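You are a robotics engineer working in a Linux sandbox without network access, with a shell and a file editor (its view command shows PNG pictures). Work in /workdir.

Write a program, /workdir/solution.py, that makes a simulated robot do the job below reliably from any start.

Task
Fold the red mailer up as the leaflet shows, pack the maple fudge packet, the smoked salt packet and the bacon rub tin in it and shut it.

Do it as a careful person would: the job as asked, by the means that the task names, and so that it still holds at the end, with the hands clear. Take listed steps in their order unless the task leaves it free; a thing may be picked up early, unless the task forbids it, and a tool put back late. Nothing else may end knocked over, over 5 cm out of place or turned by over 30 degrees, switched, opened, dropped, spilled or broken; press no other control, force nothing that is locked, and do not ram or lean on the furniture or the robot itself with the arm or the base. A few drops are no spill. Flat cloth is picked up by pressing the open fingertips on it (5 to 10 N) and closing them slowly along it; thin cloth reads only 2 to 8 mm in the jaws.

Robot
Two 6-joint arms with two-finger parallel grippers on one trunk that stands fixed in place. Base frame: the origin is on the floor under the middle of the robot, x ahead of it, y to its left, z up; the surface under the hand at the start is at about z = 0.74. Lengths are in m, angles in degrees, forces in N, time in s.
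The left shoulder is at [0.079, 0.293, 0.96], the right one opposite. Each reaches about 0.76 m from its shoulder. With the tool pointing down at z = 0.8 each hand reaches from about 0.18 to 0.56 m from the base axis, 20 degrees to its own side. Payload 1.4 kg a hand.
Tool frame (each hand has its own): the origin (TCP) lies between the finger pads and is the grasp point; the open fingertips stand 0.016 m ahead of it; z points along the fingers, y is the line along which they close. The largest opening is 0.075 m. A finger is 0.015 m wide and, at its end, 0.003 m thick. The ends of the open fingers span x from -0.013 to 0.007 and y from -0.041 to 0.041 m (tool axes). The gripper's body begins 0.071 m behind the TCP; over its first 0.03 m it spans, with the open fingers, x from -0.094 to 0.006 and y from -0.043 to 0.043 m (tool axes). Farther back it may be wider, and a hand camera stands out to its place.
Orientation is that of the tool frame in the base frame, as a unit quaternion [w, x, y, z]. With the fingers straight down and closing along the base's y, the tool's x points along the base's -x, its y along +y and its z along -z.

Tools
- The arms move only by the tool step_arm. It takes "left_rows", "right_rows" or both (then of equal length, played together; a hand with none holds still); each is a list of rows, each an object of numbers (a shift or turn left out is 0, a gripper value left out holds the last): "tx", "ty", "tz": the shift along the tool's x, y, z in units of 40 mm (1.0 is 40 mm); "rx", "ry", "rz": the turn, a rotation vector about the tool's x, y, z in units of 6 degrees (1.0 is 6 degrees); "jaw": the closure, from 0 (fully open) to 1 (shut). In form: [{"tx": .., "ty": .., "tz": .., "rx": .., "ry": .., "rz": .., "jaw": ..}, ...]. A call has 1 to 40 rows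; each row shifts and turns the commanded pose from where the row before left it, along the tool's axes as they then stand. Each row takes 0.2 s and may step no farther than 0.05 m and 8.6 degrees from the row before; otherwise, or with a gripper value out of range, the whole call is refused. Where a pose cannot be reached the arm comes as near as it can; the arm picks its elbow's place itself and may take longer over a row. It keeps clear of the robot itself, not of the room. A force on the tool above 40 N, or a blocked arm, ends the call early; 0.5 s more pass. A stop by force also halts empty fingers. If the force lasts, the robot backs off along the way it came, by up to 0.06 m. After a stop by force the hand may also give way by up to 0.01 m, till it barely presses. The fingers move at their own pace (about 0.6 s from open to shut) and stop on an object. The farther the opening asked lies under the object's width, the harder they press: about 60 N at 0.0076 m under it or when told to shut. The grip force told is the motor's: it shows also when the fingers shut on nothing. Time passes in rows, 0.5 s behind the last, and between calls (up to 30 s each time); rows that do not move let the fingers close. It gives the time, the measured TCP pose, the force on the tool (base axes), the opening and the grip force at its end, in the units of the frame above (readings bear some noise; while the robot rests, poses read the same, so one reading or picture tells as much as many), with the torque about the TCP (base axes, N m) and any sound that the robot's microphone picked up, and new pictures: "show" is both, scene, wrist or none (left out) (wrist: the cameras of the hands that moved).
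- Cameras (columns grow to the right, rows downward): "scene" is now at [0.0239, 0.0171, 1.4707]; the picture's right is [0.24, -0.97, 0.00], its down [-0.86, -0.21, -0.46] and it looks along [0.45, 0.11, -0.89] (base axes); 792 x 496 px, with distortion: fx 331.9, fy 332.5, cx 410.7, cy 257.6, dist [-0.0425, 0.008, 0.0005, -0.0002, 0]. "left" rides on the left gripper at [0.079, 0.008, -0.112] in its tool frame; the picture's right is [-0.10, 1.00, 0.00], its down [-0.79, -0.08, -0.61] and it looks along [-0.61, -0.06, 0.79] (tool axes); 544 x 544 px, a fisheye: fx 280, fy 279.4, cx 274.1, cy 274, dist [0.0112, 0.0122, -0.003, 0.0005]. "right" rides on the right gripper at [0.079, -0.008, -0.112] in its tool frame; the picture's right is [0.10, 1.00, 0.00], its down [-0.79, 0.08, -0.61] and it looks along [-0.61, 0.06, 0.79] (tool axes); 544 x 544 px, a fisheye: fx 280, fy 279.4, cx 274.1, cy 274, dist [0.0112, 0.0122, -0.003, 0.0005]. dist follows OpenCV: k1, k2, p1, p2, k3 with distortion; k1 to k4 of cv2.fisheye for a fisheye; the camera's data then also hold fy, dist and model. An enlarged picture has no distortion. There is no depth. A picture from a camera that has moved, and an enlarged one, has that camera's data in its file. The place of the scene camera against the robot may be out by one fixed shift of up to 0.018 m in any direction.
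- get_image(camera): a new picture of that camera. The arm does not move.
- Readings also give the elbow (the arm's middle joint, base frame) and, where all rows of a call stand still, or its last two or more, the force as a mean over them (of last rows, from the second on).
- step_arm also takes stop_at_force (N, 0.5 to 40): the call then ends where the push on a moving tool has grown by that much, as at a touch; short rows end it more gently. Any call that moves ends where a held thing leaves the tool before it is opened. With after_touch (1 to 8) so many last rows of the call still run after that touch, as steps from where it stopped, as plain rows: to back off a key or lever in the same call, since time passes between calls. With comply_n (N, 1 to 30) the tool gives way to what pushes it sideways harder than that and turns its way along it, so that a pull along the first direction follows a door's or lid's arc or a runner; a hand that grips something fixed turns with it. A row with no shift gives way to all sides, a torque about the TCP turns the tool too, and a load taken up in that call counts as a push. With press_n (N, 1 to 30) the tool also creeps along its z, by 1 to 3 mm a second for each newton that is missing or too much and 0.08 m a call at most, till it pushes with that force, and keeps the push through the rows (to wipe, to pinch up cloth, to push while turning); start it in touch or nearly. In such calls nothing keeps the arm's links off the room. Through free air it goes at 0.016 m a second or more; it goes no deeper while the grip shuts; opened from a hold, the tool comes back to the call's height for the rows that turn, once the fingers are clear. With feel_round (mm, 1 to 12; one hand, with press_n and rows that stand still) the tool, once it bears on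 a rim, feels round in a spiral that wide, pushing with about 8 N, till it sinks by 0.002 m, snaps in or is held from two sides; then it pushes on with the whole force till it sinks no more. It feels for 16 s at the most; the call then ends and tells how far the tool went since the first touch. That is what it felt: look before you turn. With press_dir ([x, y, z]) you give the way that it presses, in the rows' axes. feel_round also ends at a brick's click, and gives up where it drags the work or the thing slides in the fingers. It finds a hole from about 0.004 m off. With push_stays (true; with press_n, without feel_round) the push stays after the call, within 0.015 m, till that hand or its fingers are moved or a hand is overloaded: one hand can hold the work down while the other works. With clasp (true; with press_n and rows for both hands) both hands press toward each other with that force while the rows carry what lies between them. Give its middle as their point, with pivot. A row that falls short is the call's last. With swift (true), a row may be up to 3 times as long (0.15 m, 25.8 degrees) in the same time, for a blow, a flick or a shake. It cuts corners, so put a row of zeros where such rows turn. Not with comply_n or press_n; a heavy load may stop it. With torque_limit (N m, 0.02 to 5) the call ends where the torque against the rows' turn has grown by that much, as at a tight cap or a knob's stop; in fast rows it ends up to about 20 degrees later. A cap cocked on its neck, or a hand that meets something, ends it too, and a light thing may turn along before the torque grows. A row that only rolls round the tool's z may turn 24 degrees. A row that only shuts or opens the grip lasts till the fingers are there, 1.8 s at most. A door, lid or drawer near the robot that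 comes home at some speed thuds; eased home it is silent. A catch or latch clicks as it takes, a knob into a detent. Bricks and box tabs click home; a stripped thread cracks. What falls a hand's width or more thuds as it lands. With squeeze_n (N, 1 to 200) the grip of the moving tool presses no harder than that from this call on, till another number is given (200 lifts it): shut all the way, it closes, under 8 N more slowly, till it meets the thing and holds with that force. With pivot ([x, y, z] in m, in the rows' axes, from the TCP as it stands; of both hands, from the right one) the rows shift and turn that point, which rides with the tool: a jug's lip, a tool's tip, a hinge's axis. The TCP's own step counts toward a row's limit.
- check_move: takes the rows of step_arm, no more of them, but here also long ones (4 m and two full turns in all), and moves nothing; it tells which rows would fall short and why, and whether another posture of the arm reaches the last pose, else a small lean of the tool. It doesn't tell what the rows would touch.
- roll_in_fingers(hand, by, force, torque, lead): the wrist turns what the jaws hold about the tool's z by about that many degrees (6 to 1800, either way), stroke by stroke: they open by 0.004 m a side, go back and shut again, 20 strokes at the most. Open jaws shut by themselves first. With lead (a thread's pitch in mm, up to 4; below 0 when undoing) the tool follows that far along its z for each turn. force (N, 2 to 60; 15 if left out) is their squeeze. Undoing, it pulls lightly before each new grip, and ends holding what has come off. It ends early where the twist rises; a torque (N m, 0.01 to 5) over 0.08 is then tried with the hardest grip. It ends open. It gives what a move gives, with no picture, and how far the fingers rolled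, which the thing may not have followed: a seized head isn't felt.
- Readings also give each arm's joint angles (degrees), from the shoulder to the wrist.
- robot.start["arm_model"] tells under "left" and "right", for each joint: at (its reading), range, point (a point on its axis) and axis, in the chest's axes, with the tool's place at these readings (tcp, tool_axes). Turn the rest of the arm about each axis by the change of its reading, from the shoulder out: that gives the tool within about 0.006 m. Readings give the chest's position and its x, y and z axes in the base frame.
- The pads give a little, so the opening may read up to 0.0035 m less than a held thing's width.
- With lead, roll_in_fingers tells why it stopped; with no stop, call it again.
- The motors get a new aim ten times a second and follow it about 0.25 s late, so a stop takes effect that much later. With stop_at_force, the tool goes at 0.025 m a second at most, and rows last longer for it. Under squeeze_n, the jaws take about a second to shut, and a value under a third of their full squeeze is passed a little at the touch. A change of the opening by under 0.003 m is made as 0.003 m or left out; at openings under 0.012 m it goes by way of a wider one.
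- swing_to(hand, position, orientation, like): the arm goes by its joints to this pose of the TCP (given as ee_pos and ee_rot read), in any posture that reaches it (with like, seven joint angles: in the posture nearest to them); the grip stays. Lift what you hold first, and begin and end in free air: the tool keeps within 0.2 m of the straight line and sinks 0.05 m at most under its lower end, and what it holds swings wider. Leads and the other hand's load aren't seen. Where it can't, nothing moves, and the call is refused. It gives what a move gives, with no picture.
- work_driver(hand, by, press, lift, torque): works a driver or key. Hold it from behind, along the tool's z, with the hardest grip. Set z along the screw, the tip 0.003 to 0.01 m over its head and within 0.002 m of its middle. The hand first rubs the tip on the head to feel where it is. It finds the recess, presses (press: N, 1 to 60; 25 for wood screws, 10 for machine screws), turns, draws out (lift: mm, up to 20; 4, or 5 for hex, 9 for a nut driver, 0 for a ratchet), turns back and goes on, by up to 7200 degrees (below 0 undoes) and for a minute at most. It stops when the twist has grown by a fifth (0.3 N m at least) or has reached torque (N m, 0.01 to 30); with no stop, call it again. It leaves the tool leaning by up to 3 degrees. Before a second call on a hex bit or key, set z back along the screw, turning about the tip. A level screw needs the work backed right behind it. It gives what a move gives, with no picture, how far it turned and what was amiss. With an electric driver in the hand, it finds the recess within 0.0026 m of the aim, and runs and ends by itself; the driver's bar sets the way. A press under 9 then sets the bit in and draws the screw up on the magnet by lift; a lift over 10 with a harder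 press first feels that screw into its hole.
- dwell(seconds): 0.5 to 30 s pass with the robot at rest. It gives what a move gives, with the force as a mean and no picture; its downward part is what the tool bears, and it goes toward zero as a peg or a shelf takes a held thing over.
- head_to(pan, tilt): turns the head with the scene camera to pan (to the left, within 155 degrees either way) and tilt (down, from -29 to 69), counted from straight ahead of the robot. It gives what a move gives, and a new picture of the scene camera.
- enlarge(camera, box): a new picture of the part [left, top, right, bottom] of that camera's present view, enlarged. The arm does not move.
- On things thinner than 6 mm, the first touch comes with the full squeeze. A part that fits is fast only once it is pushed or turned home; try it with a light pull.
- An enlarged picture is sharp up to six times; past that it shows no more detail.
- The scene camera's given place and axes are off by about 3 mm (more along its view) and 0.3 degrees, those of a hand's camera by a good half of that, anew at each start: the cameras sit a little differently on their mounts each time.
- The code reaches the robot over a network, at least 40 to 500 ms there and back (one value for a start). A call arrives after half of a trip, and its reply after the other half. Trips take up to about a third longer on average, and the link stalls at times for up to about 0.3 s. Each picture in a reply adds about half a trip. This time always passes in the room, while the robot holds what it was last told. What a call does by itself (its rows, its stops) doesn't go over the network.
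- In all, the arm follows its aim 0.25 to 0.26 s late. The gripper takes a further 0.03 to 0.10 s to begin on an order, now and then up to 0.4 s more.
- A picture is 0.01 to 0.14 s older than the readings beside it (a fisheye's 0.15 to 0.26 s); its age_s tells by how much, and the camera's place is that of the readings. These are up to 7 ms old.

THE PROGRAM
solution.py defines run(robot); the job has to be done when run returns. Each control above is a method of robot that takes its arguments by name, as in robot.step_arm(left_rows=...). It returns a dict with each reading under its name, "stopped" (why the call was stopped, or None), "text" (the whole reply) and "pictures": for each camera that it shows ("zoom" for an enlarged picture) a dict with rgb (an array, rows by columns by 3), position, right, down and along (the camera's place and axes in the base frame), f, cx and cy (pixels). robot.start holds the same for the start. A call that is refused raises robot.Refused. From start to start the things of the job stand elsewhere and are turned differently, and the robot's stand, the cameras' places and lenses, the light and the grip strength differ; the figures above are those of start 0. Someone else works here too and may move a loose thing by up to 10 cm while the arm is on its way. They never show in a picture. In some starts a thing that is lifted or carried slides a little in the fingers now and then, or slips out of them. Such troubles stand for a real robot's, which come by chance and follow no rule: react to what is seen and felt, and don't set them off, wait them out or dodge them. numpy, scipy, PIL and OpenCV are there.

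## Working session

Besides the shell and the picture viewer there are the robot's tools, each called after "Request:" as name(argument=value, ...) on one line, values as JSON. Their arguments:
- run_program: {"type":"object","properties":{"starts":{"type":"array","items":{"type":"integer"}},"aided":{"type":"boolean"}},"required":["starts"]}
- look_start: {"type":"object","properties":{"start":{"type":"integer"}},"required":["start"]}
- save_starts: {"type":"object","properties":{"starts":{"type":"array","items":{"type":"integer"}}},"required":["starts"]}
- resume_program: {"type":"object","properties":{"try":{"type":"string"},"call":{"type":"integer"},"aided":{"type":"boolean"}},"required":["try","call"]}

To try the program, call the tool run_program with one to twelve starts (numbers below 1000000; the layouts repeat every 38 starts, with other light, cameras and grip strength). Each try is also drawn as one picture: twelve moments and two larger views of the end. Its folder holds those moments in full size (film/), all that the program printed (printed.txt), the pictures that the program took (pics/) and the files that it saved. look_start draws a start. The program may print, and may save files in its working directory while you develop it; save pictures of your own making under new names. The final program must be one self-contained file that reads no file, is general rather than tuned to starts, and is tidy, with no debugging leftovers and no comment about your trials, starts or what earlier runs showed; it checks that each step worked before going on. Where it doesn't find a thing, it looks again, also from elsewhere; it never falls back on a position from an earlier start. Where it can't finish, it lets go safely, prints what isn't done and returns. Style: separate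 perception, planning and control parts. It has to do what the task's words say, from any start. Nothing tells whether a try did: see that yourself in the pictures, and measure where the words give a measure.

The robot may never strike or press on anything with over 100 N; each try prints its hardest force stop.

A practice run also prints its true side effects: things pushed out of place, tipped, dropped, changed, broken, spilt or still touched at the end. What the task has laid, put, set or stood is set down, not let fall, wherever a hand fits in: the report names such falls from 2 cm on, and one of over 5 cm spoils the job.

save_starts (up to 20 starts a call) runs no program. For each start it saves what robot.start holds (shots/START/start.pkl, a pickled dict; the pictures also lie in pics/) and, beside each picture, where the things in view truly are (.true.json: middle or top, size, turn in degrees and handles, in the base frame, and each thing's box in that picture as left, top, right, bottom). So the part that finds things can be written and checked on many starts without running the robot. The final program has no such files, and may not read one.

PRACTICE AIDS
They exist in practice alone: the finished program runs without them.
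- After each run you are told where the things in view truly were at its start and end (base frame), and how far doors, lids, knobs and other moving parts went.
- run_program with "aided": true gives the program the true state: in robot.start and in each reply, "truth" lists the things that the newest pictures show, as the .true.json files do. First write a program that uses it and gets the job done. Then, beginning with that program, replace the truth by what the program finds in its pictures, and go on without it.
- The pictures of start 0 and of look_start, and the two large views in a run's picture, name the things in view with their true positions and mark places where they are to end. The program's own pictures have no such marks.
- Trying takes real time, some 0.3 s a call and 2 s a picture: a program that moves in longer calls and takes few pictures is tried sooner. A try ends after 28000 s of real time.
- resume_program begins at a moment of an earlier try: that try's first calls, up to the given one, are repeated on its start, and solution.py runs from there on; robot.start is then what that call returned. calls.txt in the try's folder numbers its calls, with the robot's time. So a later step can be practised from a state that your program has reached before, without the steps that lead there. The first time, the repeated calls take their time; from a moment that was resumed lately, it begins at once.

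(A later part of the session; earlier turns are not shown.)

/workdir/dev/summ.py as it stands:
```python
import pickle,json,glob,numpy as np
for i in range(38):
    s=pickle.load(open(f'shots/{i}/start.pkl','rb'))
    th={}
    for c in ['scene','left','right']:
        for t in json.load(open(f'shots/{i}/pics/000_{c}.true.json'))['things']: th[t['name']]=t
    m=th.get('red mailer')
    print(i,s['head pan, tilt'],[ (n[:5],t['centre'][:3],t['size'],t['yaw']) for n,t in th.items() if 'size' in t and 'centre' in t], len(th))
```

```bash
cd /workdir; ls; ls dev dev/src; cat dev/src/00_head.py; cat dev/ctl0.py
```

```text
__pycache__
dev
pics
runs
shots
solution.py
start0
view
dev:
ctl0.py
fit0.py
g1.py
geo.py
k1.py
k2.py
k3.py
k4.py
lib0.py
mk0.sh
rect.py
res.pkl
sheet.py
src
summ.py
v1.py
v2.py

dev/src:
00_head.py
import numpy as np
import cv2
from scipy.spatial.transform import Rotation

HANDS = ("left", "right")
TABLE_Z = 0.74
UP = np.array([0.0, 0.0, 1.0])


class Failure(Exception):
    """A step of the job could not be done."""


# ======================================================================================
# Geometry
# ======================================================================================

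def unit(v):
    v = np.asarray(v, float)
    return v / np.linalg.norm(v)


def cross(a, b):
    return a[..., [1, 2, 0]] * b[..., [2, 0, 1]] - a[..., [2, 0, 1]] * b[..., [1, 2, 0]]


def skew(v):
    return np.array([[0.0, -v[2], v[1]], [v[2], 0.0, -v[0]], [-v[1], v[0], 0.0]])


def rot_exp(w):
    """Rotation matrix of a rotation vector in radians."""
    angle = float(np.sqrt(w[0] * w[0] + w[1] * w[1] + w[2] * w[2]))
    if angle < 1e-12:
        return np.eye(3)
    k = skew(np.asarray(w) / angle)
    return np.eye(3) + np.sin(angle) * k + (1 - np.cos(angle)) * (k @ k)


def rot_log(R):
    """Rotation vector in radians of a rotation matrix."""
    v = np.array([R[2, 1] - R[1, 2], R[0, 2] - R[2, 0], R[1, 0] - R[0, 1]]) / 2
    sine, cosine = np.linalg.norm(v), (np.trace(R) - 1) / 2
    if cosine < -0.99:
        return Rotation.from_matrix(R).as_rotvec()
    return v if sine < 1e-9 else v * np.arctan2(sine, cosine) / sine


def turn(axis, degrees):
    return rot_exp(unit(axis) * np.radians(degrees))


def wrap(degrees):
    return (degrees + 180.0) % 360.0 - 180.0


class Pose:
    """A rigid frame: origin p and axes R."""

    def __init__(self, p=(0, 0, 0), R=None):
        self.p = np.asarray(p, float)
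        self.R = np.eye(3) if R is None else R

    def __matmul__(self, other):
        return Pose(self.p + self.R @ other.p, self.R @ other.R)

    def __call__(self, points):
        return np.asarray(points, float) @ self.R.T + self.p

    def inverse(self):
        return Pose(-self.R.T @ self.p, self.R.T)

    def shifted(self, shift):
        return Pose(self.p + shift, self.R)

    def nudged(self, twist):
        """Shifted by twist[:3] and turned about its own origin by twist[3:]."""
        return Pose(self.p + twist[:3], rot_exp(twist[3:]) @ self.R)

    def twist_to(self, other):
        return np.r_[other.p - self.p, rot_log(other.R @ self.R.T)]


class Chain:
    """Kinematics of one arm as its motors read it."""

    JOINTS = [0, 1, 3, 4, 5, 6]

    def __init__(self, model, chest):
        self.q0 = np.radians(model["at"])[self.JOINTS]
        self.limits = np.radians(model["range"])[self.JOINTS]
        self.points = chest(np.array(model["point"])[self.JOINTS])
        self.axes = np.array([chest.R @ unit(model["axis"][i]) for i in self.JOINTS])
        axes = Rotation.from_matrix(np.array(model["tool_axes"]).T).as_matrix()
        self.tool = chest @ Pose(model["tcp"], axes)
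        self._k = np.array([skew(a) for a in self.axes])
        self._kk = self._k @ self._k

    def forward(self, q):
        """The tool's pose and the Jacobian of its origin."""
        d = (q - self.q0)[:, None, None]
        turns = np.eye(3) + np.sin(d) * self._k + (1 - np.cos(d)) * self._kk
        R, t = np.eye(3), np.zeros(3)
        axes, points = np.empty((6, 3)), np.empty((6, 3))
        for i in range(6):
            axes[i], points[i] = R @ self.axes[i], R @ self.points[i] + t
            R = R @ turns[i]
            t = points[i] - R @ self.points[i]
        tool = Pose(t, R) @ self.tool
        return tool, np.vstack([cross(axes, tool.p - points).T, axes.T])

    def inverse(self, goal, q, forward=None, margin=0.0):
        """Joints nearest to the goal from the guess q, and the miss in metres."""
        forward = forward or self.forward
        weight = np.array([1, 1, 1, 0.1, 0.1, 0.1])
        low, high = self.limits[:, 0] + margin, self.limits[:, 1] - margin
        q = np.clip(q, low, high)
        for _ in range(40):
            tool, J = forward(q)
            error, J = tool.twist_to(goal) * weight, J * weight[:, None]
            slope = J.T @ error
            J = J * ~((q <= low) & (slope < 0) | (q >= high) & (slope > 0))
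            step = np.linalg.solve(J.T @ J + 1e-5 * np.eye(6), J.T @ error)
            size = np.abs(step).max()
            if size < 2e-5:
                break
            q = np.clip(q + step * min(1.0, 0.4 / size), low, high)
        return q, float(np.linalg.norm(error))

import time,pickle,sys
np.set_printoptions(precision=1,suppress=True,linewidth=200)
KP=np.array([80,80,80,10,10,10.])
BAND=np.radians([.35,1.5,.95,.8,.8,.8])
SIG=np.r_[[np.radians(1.8)]*6,[.002]*3,[.003]*3,[.002]*3,[.005]*3]
def read_pose(r,h):
    w,x,y,z=r[h+'_ee_rot']; return Pose(r[h+'_ee_pos'],Rotation.from_quat([x,y,z,w]).as_matrix())
class Arm:
    def __init__(s,h,st):
        s.h=h; s.chain=Chain(st['arm_model'][h],Pose(st['chest position'],np.array(st['chest axes']).T)); s.aim=read_pose(st,h); s.read(st)
        s.goal=s.q.copy(); s.way=np.zeros(6); s.band=np.array([BAND,-BAND]); s.x=np.zeros(18); s.H=np.diag(1/SIG**2); s.g=np.zeros(18); s.force=np.zeros(3); s.qa=s.q.copy()
    def read(s,r):
        s.q=s.chain.inverse(read_pose(r,s.h),np.radians(r[s.h+'_joint angles'])[Chain.JOINTS])[0]
    def basis(s,T,J):
        Z=np.zeros((3,3));I=np.eye(3)
        return np.hstack([J,np.vstack([T.R,Z]),np.vstack([Z,T.R]),np.vstack([I,Z]),np.vstack([-skew(T.p-[.45,0,.74]),I])])
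    def fwd(s,q):
        T,J=s.chain.forward(q); return T.nudged(s.basis(T,J)@s.x),J
    def pose(s): return s.fwd(s.q)[0]
    def observe(s,tw):
        T,J=s.chain.forward(s.q);A=s.basis(T,J);W=np.array([1/.001]*3+[1/.003]*3)**2
        s.H+=(A.T*W)@A;s.g+=(A.T*W)@tw;s.x=np.linalg.solve(s.H,s.g)
    def rows(s,path):
        out=[]
        for T,F,comp in path:
            q,miss=s.chain.inverse(T,s.goal,s.fwd,.03)
            if miss>.002 and T is path[-1][0]: print('miss',s.h,miss,np.degrees(q))
            dq=q-s.goal;s.goal=q;s.way=np.clip(s.way+dq/np.radians(.15),-1,1) if comp else s.way*0
            qa=q+np.where(s.way>0,s.band[0],-s.band[1])*s.way+s.chain.forward(q)[1][:3].T@F/KP
            out+=s.aim_at(qa);s.force=F
        return out
    def aim_at(s,qa):
        s.qa=qa;A=s.chain.forward(qa)[0];d=s.aim.inverse()@A;w=np.degrees(rot_log(d.R));n=int(max(np.linalg.norm(d.p)/.049,np.linalg.norm(w)/8.5))+1;o=[]
        for i in range(n):
            t=rot_exp(np.radians(w)*i/n).T@d.p/n/.04;o.append(dict(zip(('tx','ty','tz','rx','ry','rz'),map(float,np.r_[t,w/n/6]))))
        s.aim=A;return o
class Bot:
    def __init__(s,robot):
        s.robot=robot;s.r=robot.start;s.A={h:Arm(h,s.r) for h in HANDS};s.cam={k:v for k,v in s.r['pictures']['scene'].items() if k!='rgb'};s.th={};s.note(s.r);s.box();s.log=[]
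    def note(s,r):
        for t in r.get('truth',[]): s.th[t['name'].replace('red mailer ','')]=t
    def box(s):
        m=s.th['red mailer'];s.B=Pose(m['centre'][:2]+[.74],turn(UP,m['yaw']))
    def P(s,xyz,R,y=0.,x=0.,z=.016): return s.B@Pose(np.array(xyz)/1000-R@[x,y,z],R)
    def cal(s,h,cam):
        pos,Rc,n,e=fit(cam,s.B.p,s.B.R);a=s.A[h];T=a.chain.forward(a.q)[0];dR=Rc@np.stack([cam['right'],cam['down'],cam['along']],1).T
        tw=np.r_[pos+dR@(T.p-cam['position'])-T.p,rot_log(dR)];print('cal',h,n,round(e,2),(a.pose().p-T.p)*1000,tw[:3]*1000)
        if n>80 and e<.4: a.observe(tw)
    def send(s,rows,wait=0,jaw={},**kw):
        n=max(map(len,rows.values()))+wait
        for h in rows:
            rows[h]=rows[h]+[{}]*(n-len(rows[h]))
            if h in jaw: rows[h][0]=dict(rows[h][0],jaw=jaw[h])
        for i in range(0,n,40):
            s.r=s.robot.step_arm(**{h+'_rows':rows[h][i:i+40] for h in rows},**kw);s.note(s.r)
            for a in s.A.values(): a.read(s.r)
            if 'sound' in s.r['text'] or 'heard' in s.r['text']: print([l for l in s.r['text'].split('\n') if 'sound' in l or 'heard' in l])
            if s.r['stopped']:
                print('STOP',s.r['stopped'])
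                for h in rows: a=s.A[h];a.aim=read_pose(s.r,h);a.goal=a.q.copy()
                break
        s.log.append(({h:(a.qa,a.q) for h,a in s.A.items()},{k:v for k,v in s.r.items() if k!='pictures'}))
    def go(s,step=.03,ang=6,wait=0,jaw={},tag='',comp=True,learn=False,y=0,**kw):
        rows={}
        for h in HANDS:
            if h in kw:
                wp=kw.pop(h);wp=wp if isinstance(wp,list) else [wp];a=s.A[h];T=a.fwd(a.goal)[0];F=a.force;path=[]
                for w in wp:
                    T1,F1=w if isinstance(w,tuple) else (w,np.zeros(3));F1=s.B.R@np.array(F1,float);tw=T.twist_to(T1)
                    n=max(1,int(np.ceil(max(np.linalg.norm(tw[:3])/step,np.degrees(np.linalg.norm(tw[3:]))/ang,np.linalg.norm(F1-F)/3))))
                    path+=[(T.nudged(tw*(i+1)/n),F+(F1-F)*(i+1)/n,comp) for i in range(n)];T,F=T1,F1
                rows[h]=a.rows(path)
        s.send(rows,wait,jaw,**kw)
        for h in rows:
            a=s.A[h]
            if learn:
                for i in range(6):
                    if abs(a.way[i])==1:
                        k=int(a.way[i]<0);e=a.qa[i]-a.q[i];a.band[k,i]+=.5*(np.clip(e*a.way[i],.3*BAND[i],2*BAND[i])*a.way[i]-a.band[k,i])
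            if tag: s.tell(h,tag,y)
    def tell(s,h,tag,y=0):
        a=s.A[h];Bi=s.B.inverse();t=[0,y,.016]
        print(tag,h,s.r['clock'],'tip',(Bi@a.pose())(t)*1000,'goal',(Bi@a.fwd(a.goal)[0])(t)*1000,'dq',np.degrees(a.goal-a.q),'F',Bi.R@s.r[h+'_contact_force'],'w',s.r[h+'_width'],'q',np.degrees(a.q).round())
    def look(s,xyz,half=60,tag=''):
        cam=s.cam;d=s.B(np.array(xyz)/1000)-cam['position'];z=d@cam['along'];u=cam['f']*(d@cam['right'])/z+cam['cx'];v=cam['f']*(d@cam['down'])/z+cam['cy']
        z=s.robot.enlarge(camera='scene',box=[int(u-half*1.6),int(v-half),int(u+half*1.6),int(v+half)]);s.note(z);m=s.th['red mailer']
        print('  ',tag,{t['name'][11:]:t['now'] for t in z.get('truth',[]) if abs(t.get('now',0))>.5},m['centre'],m['yaw'],m['tilt'])
    def wl(s,h,tag=''):
        z=s.robot.get_image(camera=h);s.note(z);m=s.th['red mailer']
        print('  ',tag,{t['name'][11:]:t['now'] for t in z.get('truth',[]) if abs(t.get('now',0))>.5},m['centre'],m['yaw'],m['tilt'])
    def save(s,n):
        pickle.dump((s.robot.start['arm_model'],s.log),open(n+'.pkl','wb'))
def ori(z,x):
    z=unit(z);x=unit(np.array(x,float)-z*(z@x));return np.stack([x,np.cross(z,x),z],1)
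def lean(ax,ay,x=(0,-1,0)):
    return ori([np.tan(np.radians(ax)),np.tan(np.radians(ay)),-1],x)
import os
def variant(): return int(os.getcwd().split('start')[-1].split('_')[0])//38
```

```bash
cd /workdir; cat dev/fit0.py; cat dev/mk0.sh; cat dev/sheet.py; tail -60 solution.py
```

```text
half=[(0,-108.5),(6,-110.5),(9.5,-115),(10,-119),(95.5,-119),(95.5,-117.3),(122.5,-115.3),(147.5,-101.7),(147.5,-63.5),(143.5,-59.5),(147,-58),(162.5,-58),(162.5,-54),(230.4,-50.8),(230.4,50.8),(162.5,54),(162.5,58),(147,58),(143.5,59.5),(147.5,63.5),(147.5,101.7),(122.5,115.3),(95.5,117.3),(95.5,120),(88,121.5),(97,123),(106,127.5),(115,134),(124,143.5),(133,155.5),(141.3,168),(141.3,203),(88,222),(88,230),(82.7,230),(82.7,263),(81,271.5),(76.3,278.7),(69,283.5),(60.7,285.2),(0,285.2)]
OUT=np.array(half+[(-x,y) for x,y in half[::-1]][1:-1])/1000
def samples(poly,ds=.004):
    P=[];N=[]
    for a,b in zip(poly,np.roll(poly,-1,0)):
        L=np.linalg.norm(b-a)
        if L<.007: continue
        n=max(1,int(L/ds)-1);t=(np.arange(n)+1)/(n+1);P+=list(a+(b-a)*t[:,None]);N+=[np.array([(b-a)[1],-(b-a)[0]])/L]*n
    return np.array(P),np.array(N)
def project(cam,P,pos,Rc):
    d=(P-pos)@Rc; r=np.hypot(d[:,0],d[:,1])+1e-12
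    if cam.get('model')=='fisheye':
        t=np.arctan2(r,d[:,2]);k=cam['dist'];s=t*(1+k[0]*t**2+k[1]*t**4+k[2]*t**6+k[3]*t**8)/r
    else:
        s=1/d[:,2]
        if 'dist' in cam: k=cam['dist'];r2=(r*s)**2;s=s*(1+k[0]*r2+k[1]*r2**2)
    return np.stack([cam['f']*s*d[:,0]+cam['cx'],cam.get('fy',cam['f'])*s*d[:,1]+cam['cy']],1)
def fit(cam,c,Rb,draw=None):
    P2,N2=samples(OUT);pos=np.array(cam['position']);Rc=np.stack([cam['right'],cam['down'],cam['along']],1)
    im=cv2.GaussianBlur(cam['rgb'].astype('f4'),(0,0),.7);red=(im[...,0]-im[...,1])/(im.sum(2)+20);G=im[...,1]
    for reach in(30,24,16,10,6,4,3,3):
        N=np.c_[N2,0*N2[:,0]]@Rb.T;P=np.c_[P2,0*P2[:,0]+.0028]@Rb.T+c
        P[:,2]-=.0028*(((pos-P)*N).sum(1)>0)
        u=project(cam,P,pos,Rc);T=np.cross(N,[0,0,1]);t=project(cam,P+T*1e-4,pos,Rc)-u;n=np.stack([t[:,1],-t[:,0]],1);n/=np.linalg.norm(n,axis=1)[:,None]
        n*=np.sign(((project(cam,P+N*1e-4,pos,Rc)-u)*n).sum(1))[:,None]
        s=np.arange(-reach-3,reach+3.1,.5);X=(u[:,None]+s[None,:,None]*n[:,None]).astype('f4')
        pr=cv2.remap(red,X[...,0],X[...,1],1);pg=cv2.remap(G,X[...,0],X[...,1],1)
        sc=(pr[:,:-12]>.18)&(pr[:,12:]<.08)&(pg[:,12:]>55);g=(pg[:,7:-5]-pg[:,5:-7])*sc*np.exp(-.5*(s[6:-6]/reach)**2)
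        k=g.argmax(1);ok=(g.max(1)>3)&(np.hypot(*(u-272).T)<290)&(u.min(1)>4)&(u.max(1)<540)&(k>0)&(k<g.shape[1]-1)
        i=np.arange(len(k));kk=np.clip(k,1,g.shape[1]-2);a,b_,c_=g[i,kk-1],g[i,kk],g[i,kk+1];off=s[6:-6][k]+.25*(a-c_)/np.minimum(a-2*b_+c_,-1e-6)
        J=np.stack([((project(cam,P,pos+e[:3]*1e-5,Rotation.from_rotvec(e[3:]*1e-5).as_matrix()@Rc)-u)*n).sum(1)/1e-5 for e in np.eye(6)],1)[ok];off=off[ok];x=np.zeros(6)
        for it in range(8):
            w=1/(1+((off-J@x)/(reach/(3 if it<3 else 6)))**2);x=np.linalg.solve((J.T*w)@J+np.diag([1e3]*3+[1e2]*3)*reach,(J.T*w)@off)
        pos=pos+x[:3];Rc=Rotation.from_rotvec(x[3:]).as_matrix()@Rc
    if draw is not None:
        o=cam['rgb'][...,::-1].copy()
        for p,g in zip(u,ok): cv2.circle(o,tuple(p.round().astype(int).clip(-9,999).tolist()),1,(0,255,0) if g else (255,0,0),-1)
        draw.append(o)
    return pos,Rc,ok.sum(),np.median(abs(off-J@x))
cd /workdir; cat dev/src/00_head.py dev/fit0.py dev/ctl0.py - > solution.py; python3 -m py_compile solution.py
import cv2,numpy as np,glob,sys
# usage: sheet.py run pattern [cols] [scale] [first] [last]
d=sorted(glob.glob(f'runs/{sys.argv[1]}*'))[-1]; fs=sorted(glob.glob(d+'/pics/*'+sys.argv[2]+'*.png'))
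cols=int(sys.argv[3]) if len(sys.argv)>3 else 4; sc=float(sys.argv[4]) if len(sys.argv)>4 else .5
if len(sys.argv)>5: fs=fs[int(sys.argv[5]):int(sys.argv[6]) if len(sys.argv)>6 else None]
ims=[]
for f in fs:
    im=cv2.resize(cv2.imread(f),None,fx=sc,fy=sc,interpolation=cv2.INTER_AREA); cv2.putText(im,f.split('/')[-1][:-4],(3,14),0,.5,(0,255,255),1); ims.append(im)
H=max(i.shape[0] for i in ims);Wd=max(i.shape[1] for i in ims); rows=-(-len(ims)//cols)
o=np.zeros((rows*H,cols*Wd,3),np.uint8)
for k,i in enumerate(ims): o[k//cols*H:k//cols*H+i.shape[0],k%cols*Wd:k%cols*Wd+i.shape[1]]=i
cv2.imwrite('view/a.png',o); print(d,len(fs))
            for a in s.A.values(): a.read(s.r)
            if 'sound' in s.r['text'] or 'heard' in s.r['text']: print([l for l in s.r['text'].split('\n') if 'sound' in l or 'heard' in l])
            if s.r['stopped']:
                print('STOP',s.r['stopped'])
                for h in rows: a=s.A[h];a.aim=read_pose(s.r,h);a.goal=a.q.copy()
                break
        s.log.append(({h:(a.qa,a.q) for h,a in s.A.items()},{k:v for k,v in s.r.items() if k!='pictures'}))
    def go(s,step=.03,ang=6,wait=0,jaw={},tag='',comp=True,learn=False,y=0,**kw):
        rows={}
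        for h in HANDS:
            if h in kw:
                wp=kw.pop(h);wp=wp if isinstance(wp,list) else [wp];a=s.A[h];T=a.fwd(a.goal)[0];F=a.force;path=[]
                for w in wp:
                    T1,F1=w if isinstance(w,tuple) else (w,np.zeros(3));F1=s.B.R@np.array(F1,float);tw=T.twist_to(T1)
                    n=max(1,int(np.ceil(max(np.linalg.norm(tw[:3])/step,np.degrees(np.linalg.norm(tw[3:]))/ang,np.linalg.norm(F1-F)/3))))
                    path+=[(T.nudged(tw*(i+1)/n),F+(F1-F)*(i+1)/n,comp) for i in range(n)];T,F=T1,F1
                rows[h]=a.rows(path)
        s.send(rows,wait,jaw,**kw)
        for h in rows:
            a=s.A[h]
            if learn:
                for i in range(6):
                    if abs(a.way[i])==1:
                        k=int(a.way[i]<0);e=a.qa[i]-a.q[i];a.band[k,i]+=.5*(np.clip(e*a.way[i],.3*BAND[i],2*BAND[i])*a.way[i]-a.band[k,i])
            if tag: s.tell(h,tag,y)
    def tell(s,h,tag,y=0):
        a=s.A[h];Bi=s.B.inverse();t=[0,y,.016]
        print(tag,h,s.r['clock'],'tip',(Bi@a.pose())(t)*1000,'goal',(Bi@a.fwd(a.goal)[0])(t)*1000,'dq',np.degrees(a.goal-a.q),'F',Bi.R@s.r[h+'_contact_force'],'w',s.r[h+'_width'],'q',np.degrees(a.q).round())
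    def look(s,xyz,half=60,tag=''):
        cam=s.cam;d=s.B(np.array(xyz)/1000)-cam['position'];z=d@cam['along'];u=cam['f']*(d@cam['right'])/z+cam['cx'];v=cam['f']*(d@cam['down'])/z+cam['cy']
        z=s.robot.enlarge(camera='scene',box=[int(u-half*1.6),int(v-half),int(u+half*1.6),int(v+half)]);s.note(z);m=s.th['red mailer']
        print('  ',tag,{t['name'][11:]:t['now'] for t in z.get('truth',[]) if abs(t.get('now',0))>.5},m['centre'],m['yaw'],m['tilt'])
    def wl(s,h,tag=''):
        z=s.robot.get_image(camera=h);s.note(z);m=s.th['red mailer']
        print('  ',tag,{t['name'][11:]:t['now'] for t in z.get('truth',[]) if abs(t.get('now',0))>.5},m['centre'],m['yaw'],m['tilt'])
    def save(s,n):
        pickle.dump((s.robot.start['arm_model'],s.log),open(n+'.pkl','wb'))
def ori(z,x):
    z=unit(z);x=unit(np.array(x,float)-z*(z@x));return np.stack([x,np.cross(z,x),z],1)
def lean(ax,ay,x=(0,-1,0)):
    return ori([np.tan(np.radians(ax)),np.tan(np.radians(ay)),-1],x)
import os
def variant(): return int(os.getcwd().split('start')[-1].split('_')[0])//38
def run(robot):
    b=Bot(robot);P=b.P;print(os.getcwd())
    for h in HANDS: b.cal(h,robot.start['pictures'][h])
    RL=lean(35,-10);RR=lean(0,[4,20,45,62][variant()],(1,0,0));y=.039;X=55
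    b.go(left=P((-60,0,70),RL),right=P((X,-130,50),RR,y),jaw={'left':1},wait=2,learn=True,show='wrist')
    for h in HANDS: b.cal(h,b.r['pictures'][h])
    b.go(left=P((-40,0,12),RL),right=P((X,-125,8),RR,y),wait=2,step=.01,learn=True,show='wrist',y=y)
    for h in HANDS: b.cal(h,b.r['pictures'][h])
    b.go(left=(P((-40,0,3),RL),(5,0,-22)),step=.004,wait=1)
    def arc(a,r,N):
        a=np.radians(a);d=np.array([0,-np.cos(a),np.sin(a)]);return (P(d*r+[X,-56.5,0],RR,y),-d*N)
    for k in range(4):
        b.go(right=[(P((X,-124,0),RR,y),(0,0,-4)),(P((X,-119,0),RR,y),(0,5,-3))],step=.003,wait=1,tag='push',y=y);b.wl('right')
        b.go(right=[arc(a,62,5) for a in((3,6) if k==0 else (6,12))],step=.008,tag='lift',y=y);b.wl('right')
        b.send({'right':[{}]});b.tell('right','wait',y);b.wl('right')
        b.go(right=P((X,-130,10),RR,y),step=.008);b.wl('right','off')
    b.save('s')
```

View /workdir/start0/pics/000_scene.png

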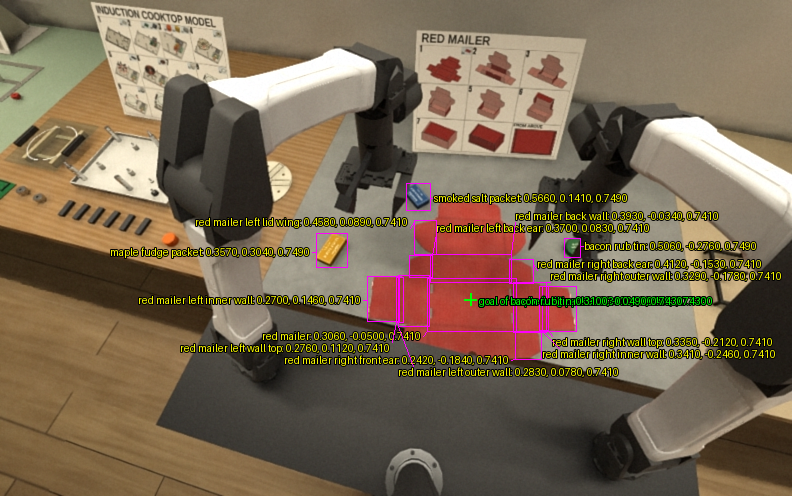

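```bash
cd /workdir; ls view runs pics; python3 dev/summ.py | cut -c1-170
```

```text
pics:

runs:
003_start0
004_start0
005_start17
006_start17
006_start29
007_start17
008_start17
009_start17
010_start17
011_start131
011_start17
011_start55
011_start93

view:
a.png
b.png
0 [13.8, 62.5] [('red m', [0.306, -0.05, 0.741], [0.196, 0.113, 0.003], -80.0), ('maple', [0.357, 0.304, 0.749], [0.078, 0.04, 0.018], 168.0), ('smoke', [0.566, 0.141, 0.
1 [3.7, 61.2] [('red m', [0.36, 0.038, 0.741], [0.196, 0.113, 0.003], -75.0), ('maple', [0.561, 0.239, 0.749], [0.078, 0.04, 0.018], -19.0), ('smoke', [0.3, 0.344, 0.749]
2 [-5.9, 65.1] [('red m', [0.304, -0.14, 0.741], [0.196, 0.113, 0.003], -10.0), ('maple', [0.493, 0.182, 0.749], [0.078, 0.04, 0.018], 163.0), ('smoke', [0.289, 0.262, 0.
3 [-5.6, 67.7] [('red m', [0.26, -0.047, 0.741], [0.196, 0.113, 0.003], -101.0), ('maple', [0.466, 0.19, 0.749], [0.078, 0.04, 0.018], 156.0), ('smoke', [0.365, 0.312, 0.
4 [44.1, 55.3] [('red m', [0.46, 0.188, 0.741], [0.196, 0.113, 0.003], -157.0), ('maple', [0.468, 0.418, 0.749], [0.078, 0.04, 0.018], 5.0), ('smoke', [0.312, 0.341, 0.74
5 [-10.4, 60.2] [('red m', [0.462, -0.094, 0.741], [0.196, 0.113, 0.003], -40.0), ('maple', [0.545, 0.315, 0.749], [0.078, 0.04, 0.018], 95.0), ('smoke', [0.419, 0.337, 0
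6 [1.0, 60.3] [('red m', [0.499, 0.028, 0.741], [0.196, 0.113, 0.003], -142.0), ('maple', [0.579, 0.291, 0.749], [0.078, 0.04, 0.018], -173.0), ('smoke', [0.295, 0.283, 0
7 [4.4, 59.6] [('red m', [0.418, 0.057, 0.741], [0.196, 0.113, 0.003], -155.0), ('maple', [0.381, 0.289, 0.749], [0.078, 0.04, 0.018], 1.0), ('smoke', [0.568, 0.286, 0.74
8 [3.8, 49.2] [('red m', [0.445, -0.013, 0.741], [0.196, 0.113, 0.003], -60.0), ('maple', [0.403, 0.376, 0.749], [0.078, 0.04, 0.018], 154.0), ('smoke', [0.505, 0.308, 0.
9 [16.1, 67.7] [('red m', [0.462, 0.016, 0.741], [0.196, 0.113, 0.003], -105.0), ('maple', [0.426, 0.316, 0.749], [0.078, 0.04, 0.018], -6.0), ('smoke', [0.605, 0.333, 0.
10 [17.4, 63.4] [('red m', [0.429, 0.05, 0.741], [0.196, 0.113, 0.003], -148.0), ('maple', [0.338, 0.253, 0.749], [0.078, 0.04, 0.018], 8.0), ('smoke', [0.411, 0.378, 0.7
11 [8.3, 63.4] [('red m', [0.364, 0.038, 0.741], [0.196, 0.113, 0.003], -152.0), ('maple', [0.644, 0.078, 0.749], [0.078, 0.04, 0.018], 46.0), ('smoke', [0.545, 0.285, 0.
12 [-12.7, 62.3] [('red m', [0.437, -0.101, 0.741], [0.196, 0.113, 0.003], -96.0), ('maple', [0.44, 0.291, 0.749], [0.078, 0.04, 0.018], 114.0), ('smoke', [0.522, 0.195, 
13 [17.1, 63.3] [('red m', [0.443, 0.012, 0.741], [0.196, 0.113, 0.003], -8.0), ('maple', [0.216, 0.249, 0.749], [0.078, 0.04, 0.018], -173.0), ('smoke', [0.234, 0.37, 0.
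14 [14.5, 57.8] [('red m', [0.508, 0.035, 0.741], [0.196, 0.113, 0.003], -34.0), ('maple', [0.469, 0.472, 0.749], [0.078, 0.04, 0.018], -137.0), ('smoke', [0.55, 0.351, 0
15 [-3.6, 65.9] [('red m', [0.317, -0.002, 0.741], [0.196, 0.113, 0.003], -111.0), ('maple', [0.486, 0.214, 0.749], [0.078, 0.04, 0.018], -91.0), ('smoke', [0.411, 0.319,
16 [-4.1, 63.1] [('red m', [0.334, -0.032, 0.741], [0.196, 0.113, 0.003], -116.0), ('maple', [0.53, 0.225, 0.749], [0.078, 0.04, 0.018], 24.0), ('smoke', [0.351, 0.261, 0
17 [11.3, 48.2] [('red m', [0.456, 0.002, 0.741], [0.196, 0.113, 0.003], -93.0), ('maple', [0.568, 0.217, 0.749], [0.078, 0.04, 0.018], 133.0), ('smoke', [0.448, 0.338, 0
18 [0.0, 64.0] [('red m', [0.379, -0.074, 0.741], [0.196, 0.113, 0.003], -49.0), ('maple', [0.342, 0.262, 0.749], [0.078, 0.04, 0.018], -160.0), ('smoke', [0.44, 0.361, 0
19 [8.2, 61.9] [('red m', [0.332, 0.019, 0.741], [0.196, 0.113, 0.003], -75.0), ('maple', [0.489, 0.308, 0.749], [0.078, 0.04, 0.018], -33.0), ('smoke', [0.237, 0.378, 0.
20 [4.2, 59.7] [('red m', [0.453, -0.147, 0.741], [0.196, 0.113, 0.003], -95.0), ('maple', [0.394, 0.273, 0.749], [0.078, 0.04, 0.018], 131.0), ('smoke', [0.532, 0.248, 0
21 [3.0, 65.7] [('red m', [0.301, 0.177, 0.741], [0.196, 0.113, 0.003], -122.0), ('maple', [0.222, 0.35, 0.749], [0.078, 0.04, 0.018], -48.0), ('smoke', [0.313, 0.433, 0.
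22 [6.3, 64.9] [('red m', [0.437, 0.035, 0.741], [0.196, 0.113, 0.003], -103.0), ('maple', [0.291, 0.266, 0.749], [0.078, 0.04, 0.018], 17.0), ('smoke', [0.39, 0.316, 0.7
23 [7.1, 59.9] [('red m', [0.473, 0.15, 0.741], [0.196, 0.113, 0.003], 107.0), ('maple', [0.324, 0.314, 0.749], [0.078, 0.04, 0.018], 89.0), ('smoke', [0.539, 0.372, 0.74
24 [-13.3, 61.9] [('red m', [0.359, -0.07, 0.741], [0.196, 0.113, 0.003], -105.0), ('maple', [0.315, 0.212, 0.749], [0.078, 0.04, 0.018], -29.0), ('smoke', [0.547, 0.28, 
25 [-17.1, 64.3] [('red m', [0.452, -0.05, 0.741], [0.196, 0.113, 0.003], -95.0), ('maple', [0.732, 0.203, 0.749], [0.078, 0.04, 0.018], 123.0), ('smoke', [0.537, 0.264, 
26 [9.6, 64.1] [('red m', [0.317, -0.031, 0.741], [0.196, 0.113, 0.003], -106.0), ('maple', [0.515, 0.182, 0.749], [0.078, 0.04, 0.018], 62.0), ('smoke', [0.341, 0.303, 0
27 [14.4, 63.5] [('red m', [0.427, -0.018, 0.741], [0.196, 0.113, 0.003], -126.0), ('maple', [0.353, 0.253, 0.749], [0.078, 0.04, 0.018], -68.0), ('smoke', [0.368, 0.363,
28 [19.8, 62.0] [('red m', [0.381, 0.172, 0.741], [0.196, 0.113, 0.003], -102.0), ('maple', [0.426, 0.437, 0.749], [0.078, 0.04, 0.018], 9.0), ('smoke', [0.227, 0.345, 0.
29 [-4.5, 64.9] [('red m', [0.392, -0.039, 0.742], [0.196, 0.113, 0.003], -98.0), ('maple', [0.499, 0.243, 0.749], [0.078, 0.04, 0.018], -135.0), ('smoke', [0.251, 0.134,
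30 [-2.6, 63.5] [('red m', [0.34, 0.01, 0.741], [0.196, 0.113, 0.003], -165.0), ('maple', [0.41, 0.182, 0.749], [0.078, 0.04, 0.018], 19.0), ('smoke', [0.31, 0.228, 0.749
31 [4.7, 58.0] [('red m', [0.506, -0.077, 0.741], [0.196, 0.113, 0.003], 22.0), ('maple', [0.524, 0.459, 0.749], [0.078, 0.04, 0.018], -155.0), ('smoke', [0.365, 0.344, 0
32 [-7.5, 54.1] [('red m', [0.349, -0.097, 0.741], [0.196, 0.113, 0.003], -82.0), ('maple', [0.483, 0.086, 0.749], [0.078, 0.04, 0.018], -172.0), ('smoke', [0.604, 0.186,
33 [11.7, 58.1] [('red m', [0.29, 0.03, 0.741], [0.196, 0.113, 0.003], -28.0), ('maple', [0.298, 0.349, 0.749], [0.078, 0.04, 0.018], -15.0), ('smoke', [0.442, 0.374, 0.7
34 [6.5, 58.4] [('red m', [0.429, -0.013, 0.741], [0.196, 0.113, 0.003], -76.0), ('maple', [0.623, 0.214, 0.749], [0.078, 0.04, 0.018], -144.0), ('smoke', [0.537, 0.332, 
35 [-9.9, 62.1] [('red m', [0.419, -0.194, 0.741], [0.196, 0.113, 0.003], -1.0), ('maple', [0.411, 0.318, 0.749], [0.078, 0.04, 0.018], 11.0), ('smoke', [0.363, 0.155, 0.
36 [12.6, 63.8] [('red m', [0.348, 0.005, 0.741], [0.196, 0.113, 0.003], -111.0), ('maple', [0.404, 0.346, 0.749], [0.078, 0.04, 0.018], 92.0), ('smoke', [0.508, 0.18, 0.
37 [10.9, 50.2] [('red m', [0.403, 0.134, 0.741], [0.196, 0.113, 0.003], -114.0), ('maple', [0.622, 0.246, 0.749], [0.078, 0.04, 0.018], 94.0), ('smoke', [0.339, 0.459, 0
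```

```bash
cd /workdir; ls runs/003_start0/pics runs/004_start0/pics | head -60; cat runs/011_start17/printed.txt | cut -c1-220 | head -60
```

```text
runs/003_start0/pics:
000_left.json
000_left.png
000_right.json
000_right.png
000_scene.json
000_scene.png
001_zoom.json
001_zoom.png
002_zoom.json
002_zoom.png
003_zoom.json
003_zoom.png
004_zoom.json
004_zoom.png
005_zoom.json
005_zoom.png
006_scene.json
006_scene.png
007_zoom.json
007_zoom.png
008_zoom.json
008_zoom.png
009_zoom.json
009_zoom.png
010_zoom.json
010_zoom.png

runs/004_start0/pics:
000_left.json
000_left.png
000_right.json
000_right.png
000_scene.json
000_scene.png
035_zoom.json
035_zoom.png
038_zoom.json
038_zoom.png
040_zoom.json
040_zoom.png
043_zoom.json
043_zoom.png
045_zoom.json
045_zoom.png
/workdir/runs/011_start17
cal left 285 0.15 [0. 0. 0.] [2.  6.4 1.1]
cal right 287 0.14 [0. 0. 0.] [ 1.1  7.7 -1. ]
cal left 190 0.11 [ 4.9 10.2 -0.4] [ 3.   7.7 -1.2]
cal right 125 0.15 [ 3.9 14.   3. ] [-1.  11.9 -3.2]
cal left 146 0.11 [ 2.7  7.8 -1.4] [3.8 8.5 1.7]
cal right 91 0.14 [ 0.5 12.6 -0.7] [-1.7 12.9 -2.4]
push right 11.0 tip [  53.1 -116.3   -0.5] goal [  55. -119.    0.] dq [ 0.3 -0.3  0.6  0.1  0.7  0.4] F [  5.9 -10.7   3.8] w 0.0749 q [ 42.  49.  87.  45.  91. -43.]
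    {} [0.456, 0.002, 0.741] -93.0 0
lift right 12.1 tip [  52.8 -115.9    0.4] goal [  55.  -118.2    6.5] dq [ 0.3 -0.7 -0.   1.4  0.8  0.4] F [-1.  -5.4 -4.2] w 0.0749 q [ 42.  49.  88.  45.  91. -43.]
    {} [0.456, 0.002, 0.741] -93.0 0
wait right 13.0 tip [  52.9 -115.8    0.6] goal [  55.  -118.2    6.5] dq [ 0.3 -0.7 -0.   1.3  0.8  0.4] F [-0.1 -5.3 -4.3] w 0.0749 q [ 42.  49.  88.  45.  91. -43.]
    {} [0.456, 0.002, 0.741] -93.0 0
   off {'front wall': 1.2} [0.456, 0.002, 0.741] -93.0 0
push right 16.3 tip [  54.8 -116.2   -0.6] goal [  55. -119.    0.] dq [ 0.4  0.1 -0.2  0.7  0.4  0.6] F [  5.9 -10.3   3.6] w 0.0749 q [ 42.  48.  88.  44.  91. -43.]
    {'front wall': 1.2} [0.456, 0.002, 0.741] -93.0 0
lift right 17.4 tip [  54.4 -115.4    4. ] goal [  55.  -117.1   12.9] dq [ 0.3 -1.1 -0.2  1.5  0.5  0.5] F [-0.4 -5.1 -6.4] w 0.0749 q [ 42.  48.  87.  46.  91. -43.]
    {'front wall': 4.8} [0.457, 0.002, 0.741] -92.0 0
wait right 18.4 tip [  54.5 -115.4    4.8] goal [  55.  -117.1   12.9] dq [ 0.3 -1.  -0.2  1.4  0.5  0.5] F [-0.4 -4.8 -6. ] w 0.0749 q [ 42.  48.  87.  46.  91. -43.]
    {'front wall': 5.3} [0.457, 0.002, 0.741] -92.0 0
   off {'front wall': 0.9} [0.457, 0.002, 0.741] -92.0 0
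push right 21.6 tip [  54.4 -116.3   -0.5] goal [  55. -119.    0.] dq [ 0.5 -0.3  0.4  0.1  0.8  0.8] F [ 6.4 -9.9  4.6] w 0.0749 q [ 42.  49.  88.  45.  91. -43.]
    {'front wall': 0.9} [0.457, 0.002, 0.741] -92.0 0
lift right 22.8 tip [  54.2 -115.6    3.9] goal [  55.  -117.1   12.9] dq [ 0.3 -0.9 -0.6  1.9  0.8  0.7] F [-0.1 -4.5 -5.4] w 0.0749 q [ 42.  48.  88.  45.  91. -43.]
    {'front wall': 4.3} [0.457, 0.002, 0.741] -92.0 0
wait right 23.7 tip [  54.3 -115.5    4.1] goal [  55.  -117.1   12.9] dq [ 0.4 -0.9 -0.5  1.9  0.8  0.7] F [-0.4 -4.1 -5.2] w 0.0749 q [ 42.  48.  87.  45.  91. -44.]
    {'front wall': 4.5} [0.457, 0.002, 0.741] -92.0 0
   off {'front wall': 0.7} [0.457, 0.002, 0.741] -92.0 0
push right 26.9 tip [  54.2 -115.7   -1. ] goal [  55. -119.    0.] dq [ 0.5 -0.3  0.4  0.2  0.5  0.5] F [ 4.1 -9.7  4.5] w 0.0749 q [ 42.  49.  88.  45.  91. -43.]
    {'front wall': 0.6} [0.457, 0.002, 0.741] -92.0 0
lift right 28.0 tip [  54.1 -115.1    4.9] goal [  55.  -117.1   12.9] dq [ 0.3 -0.6 -0.7  2.1  0.5  0.4] F [-0.5 -5.5 -4.5] w 0.0749 q [ 42.  48.  88.  45.  91. -43.]
    {'front wall': 5.1} [0.457, 0.001, 0.741] -92.0 0
wait right 29.0 tip [  54.2 -115.     5.1] goal [  55.  -117.1   12.9] dq [ 0.3 -0.6 -0.7  2.   0.5  0.4] F [-0.9 -4.8 -5.5] w 0.0749 q [ 42.  48.  88.  45.  91. -43.]
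    {'front wall': 5.2} [0.457, 0.001, 0.741] -92.0 0
   off {} [0.457, 0.001, 0.741] -92.0 0
```

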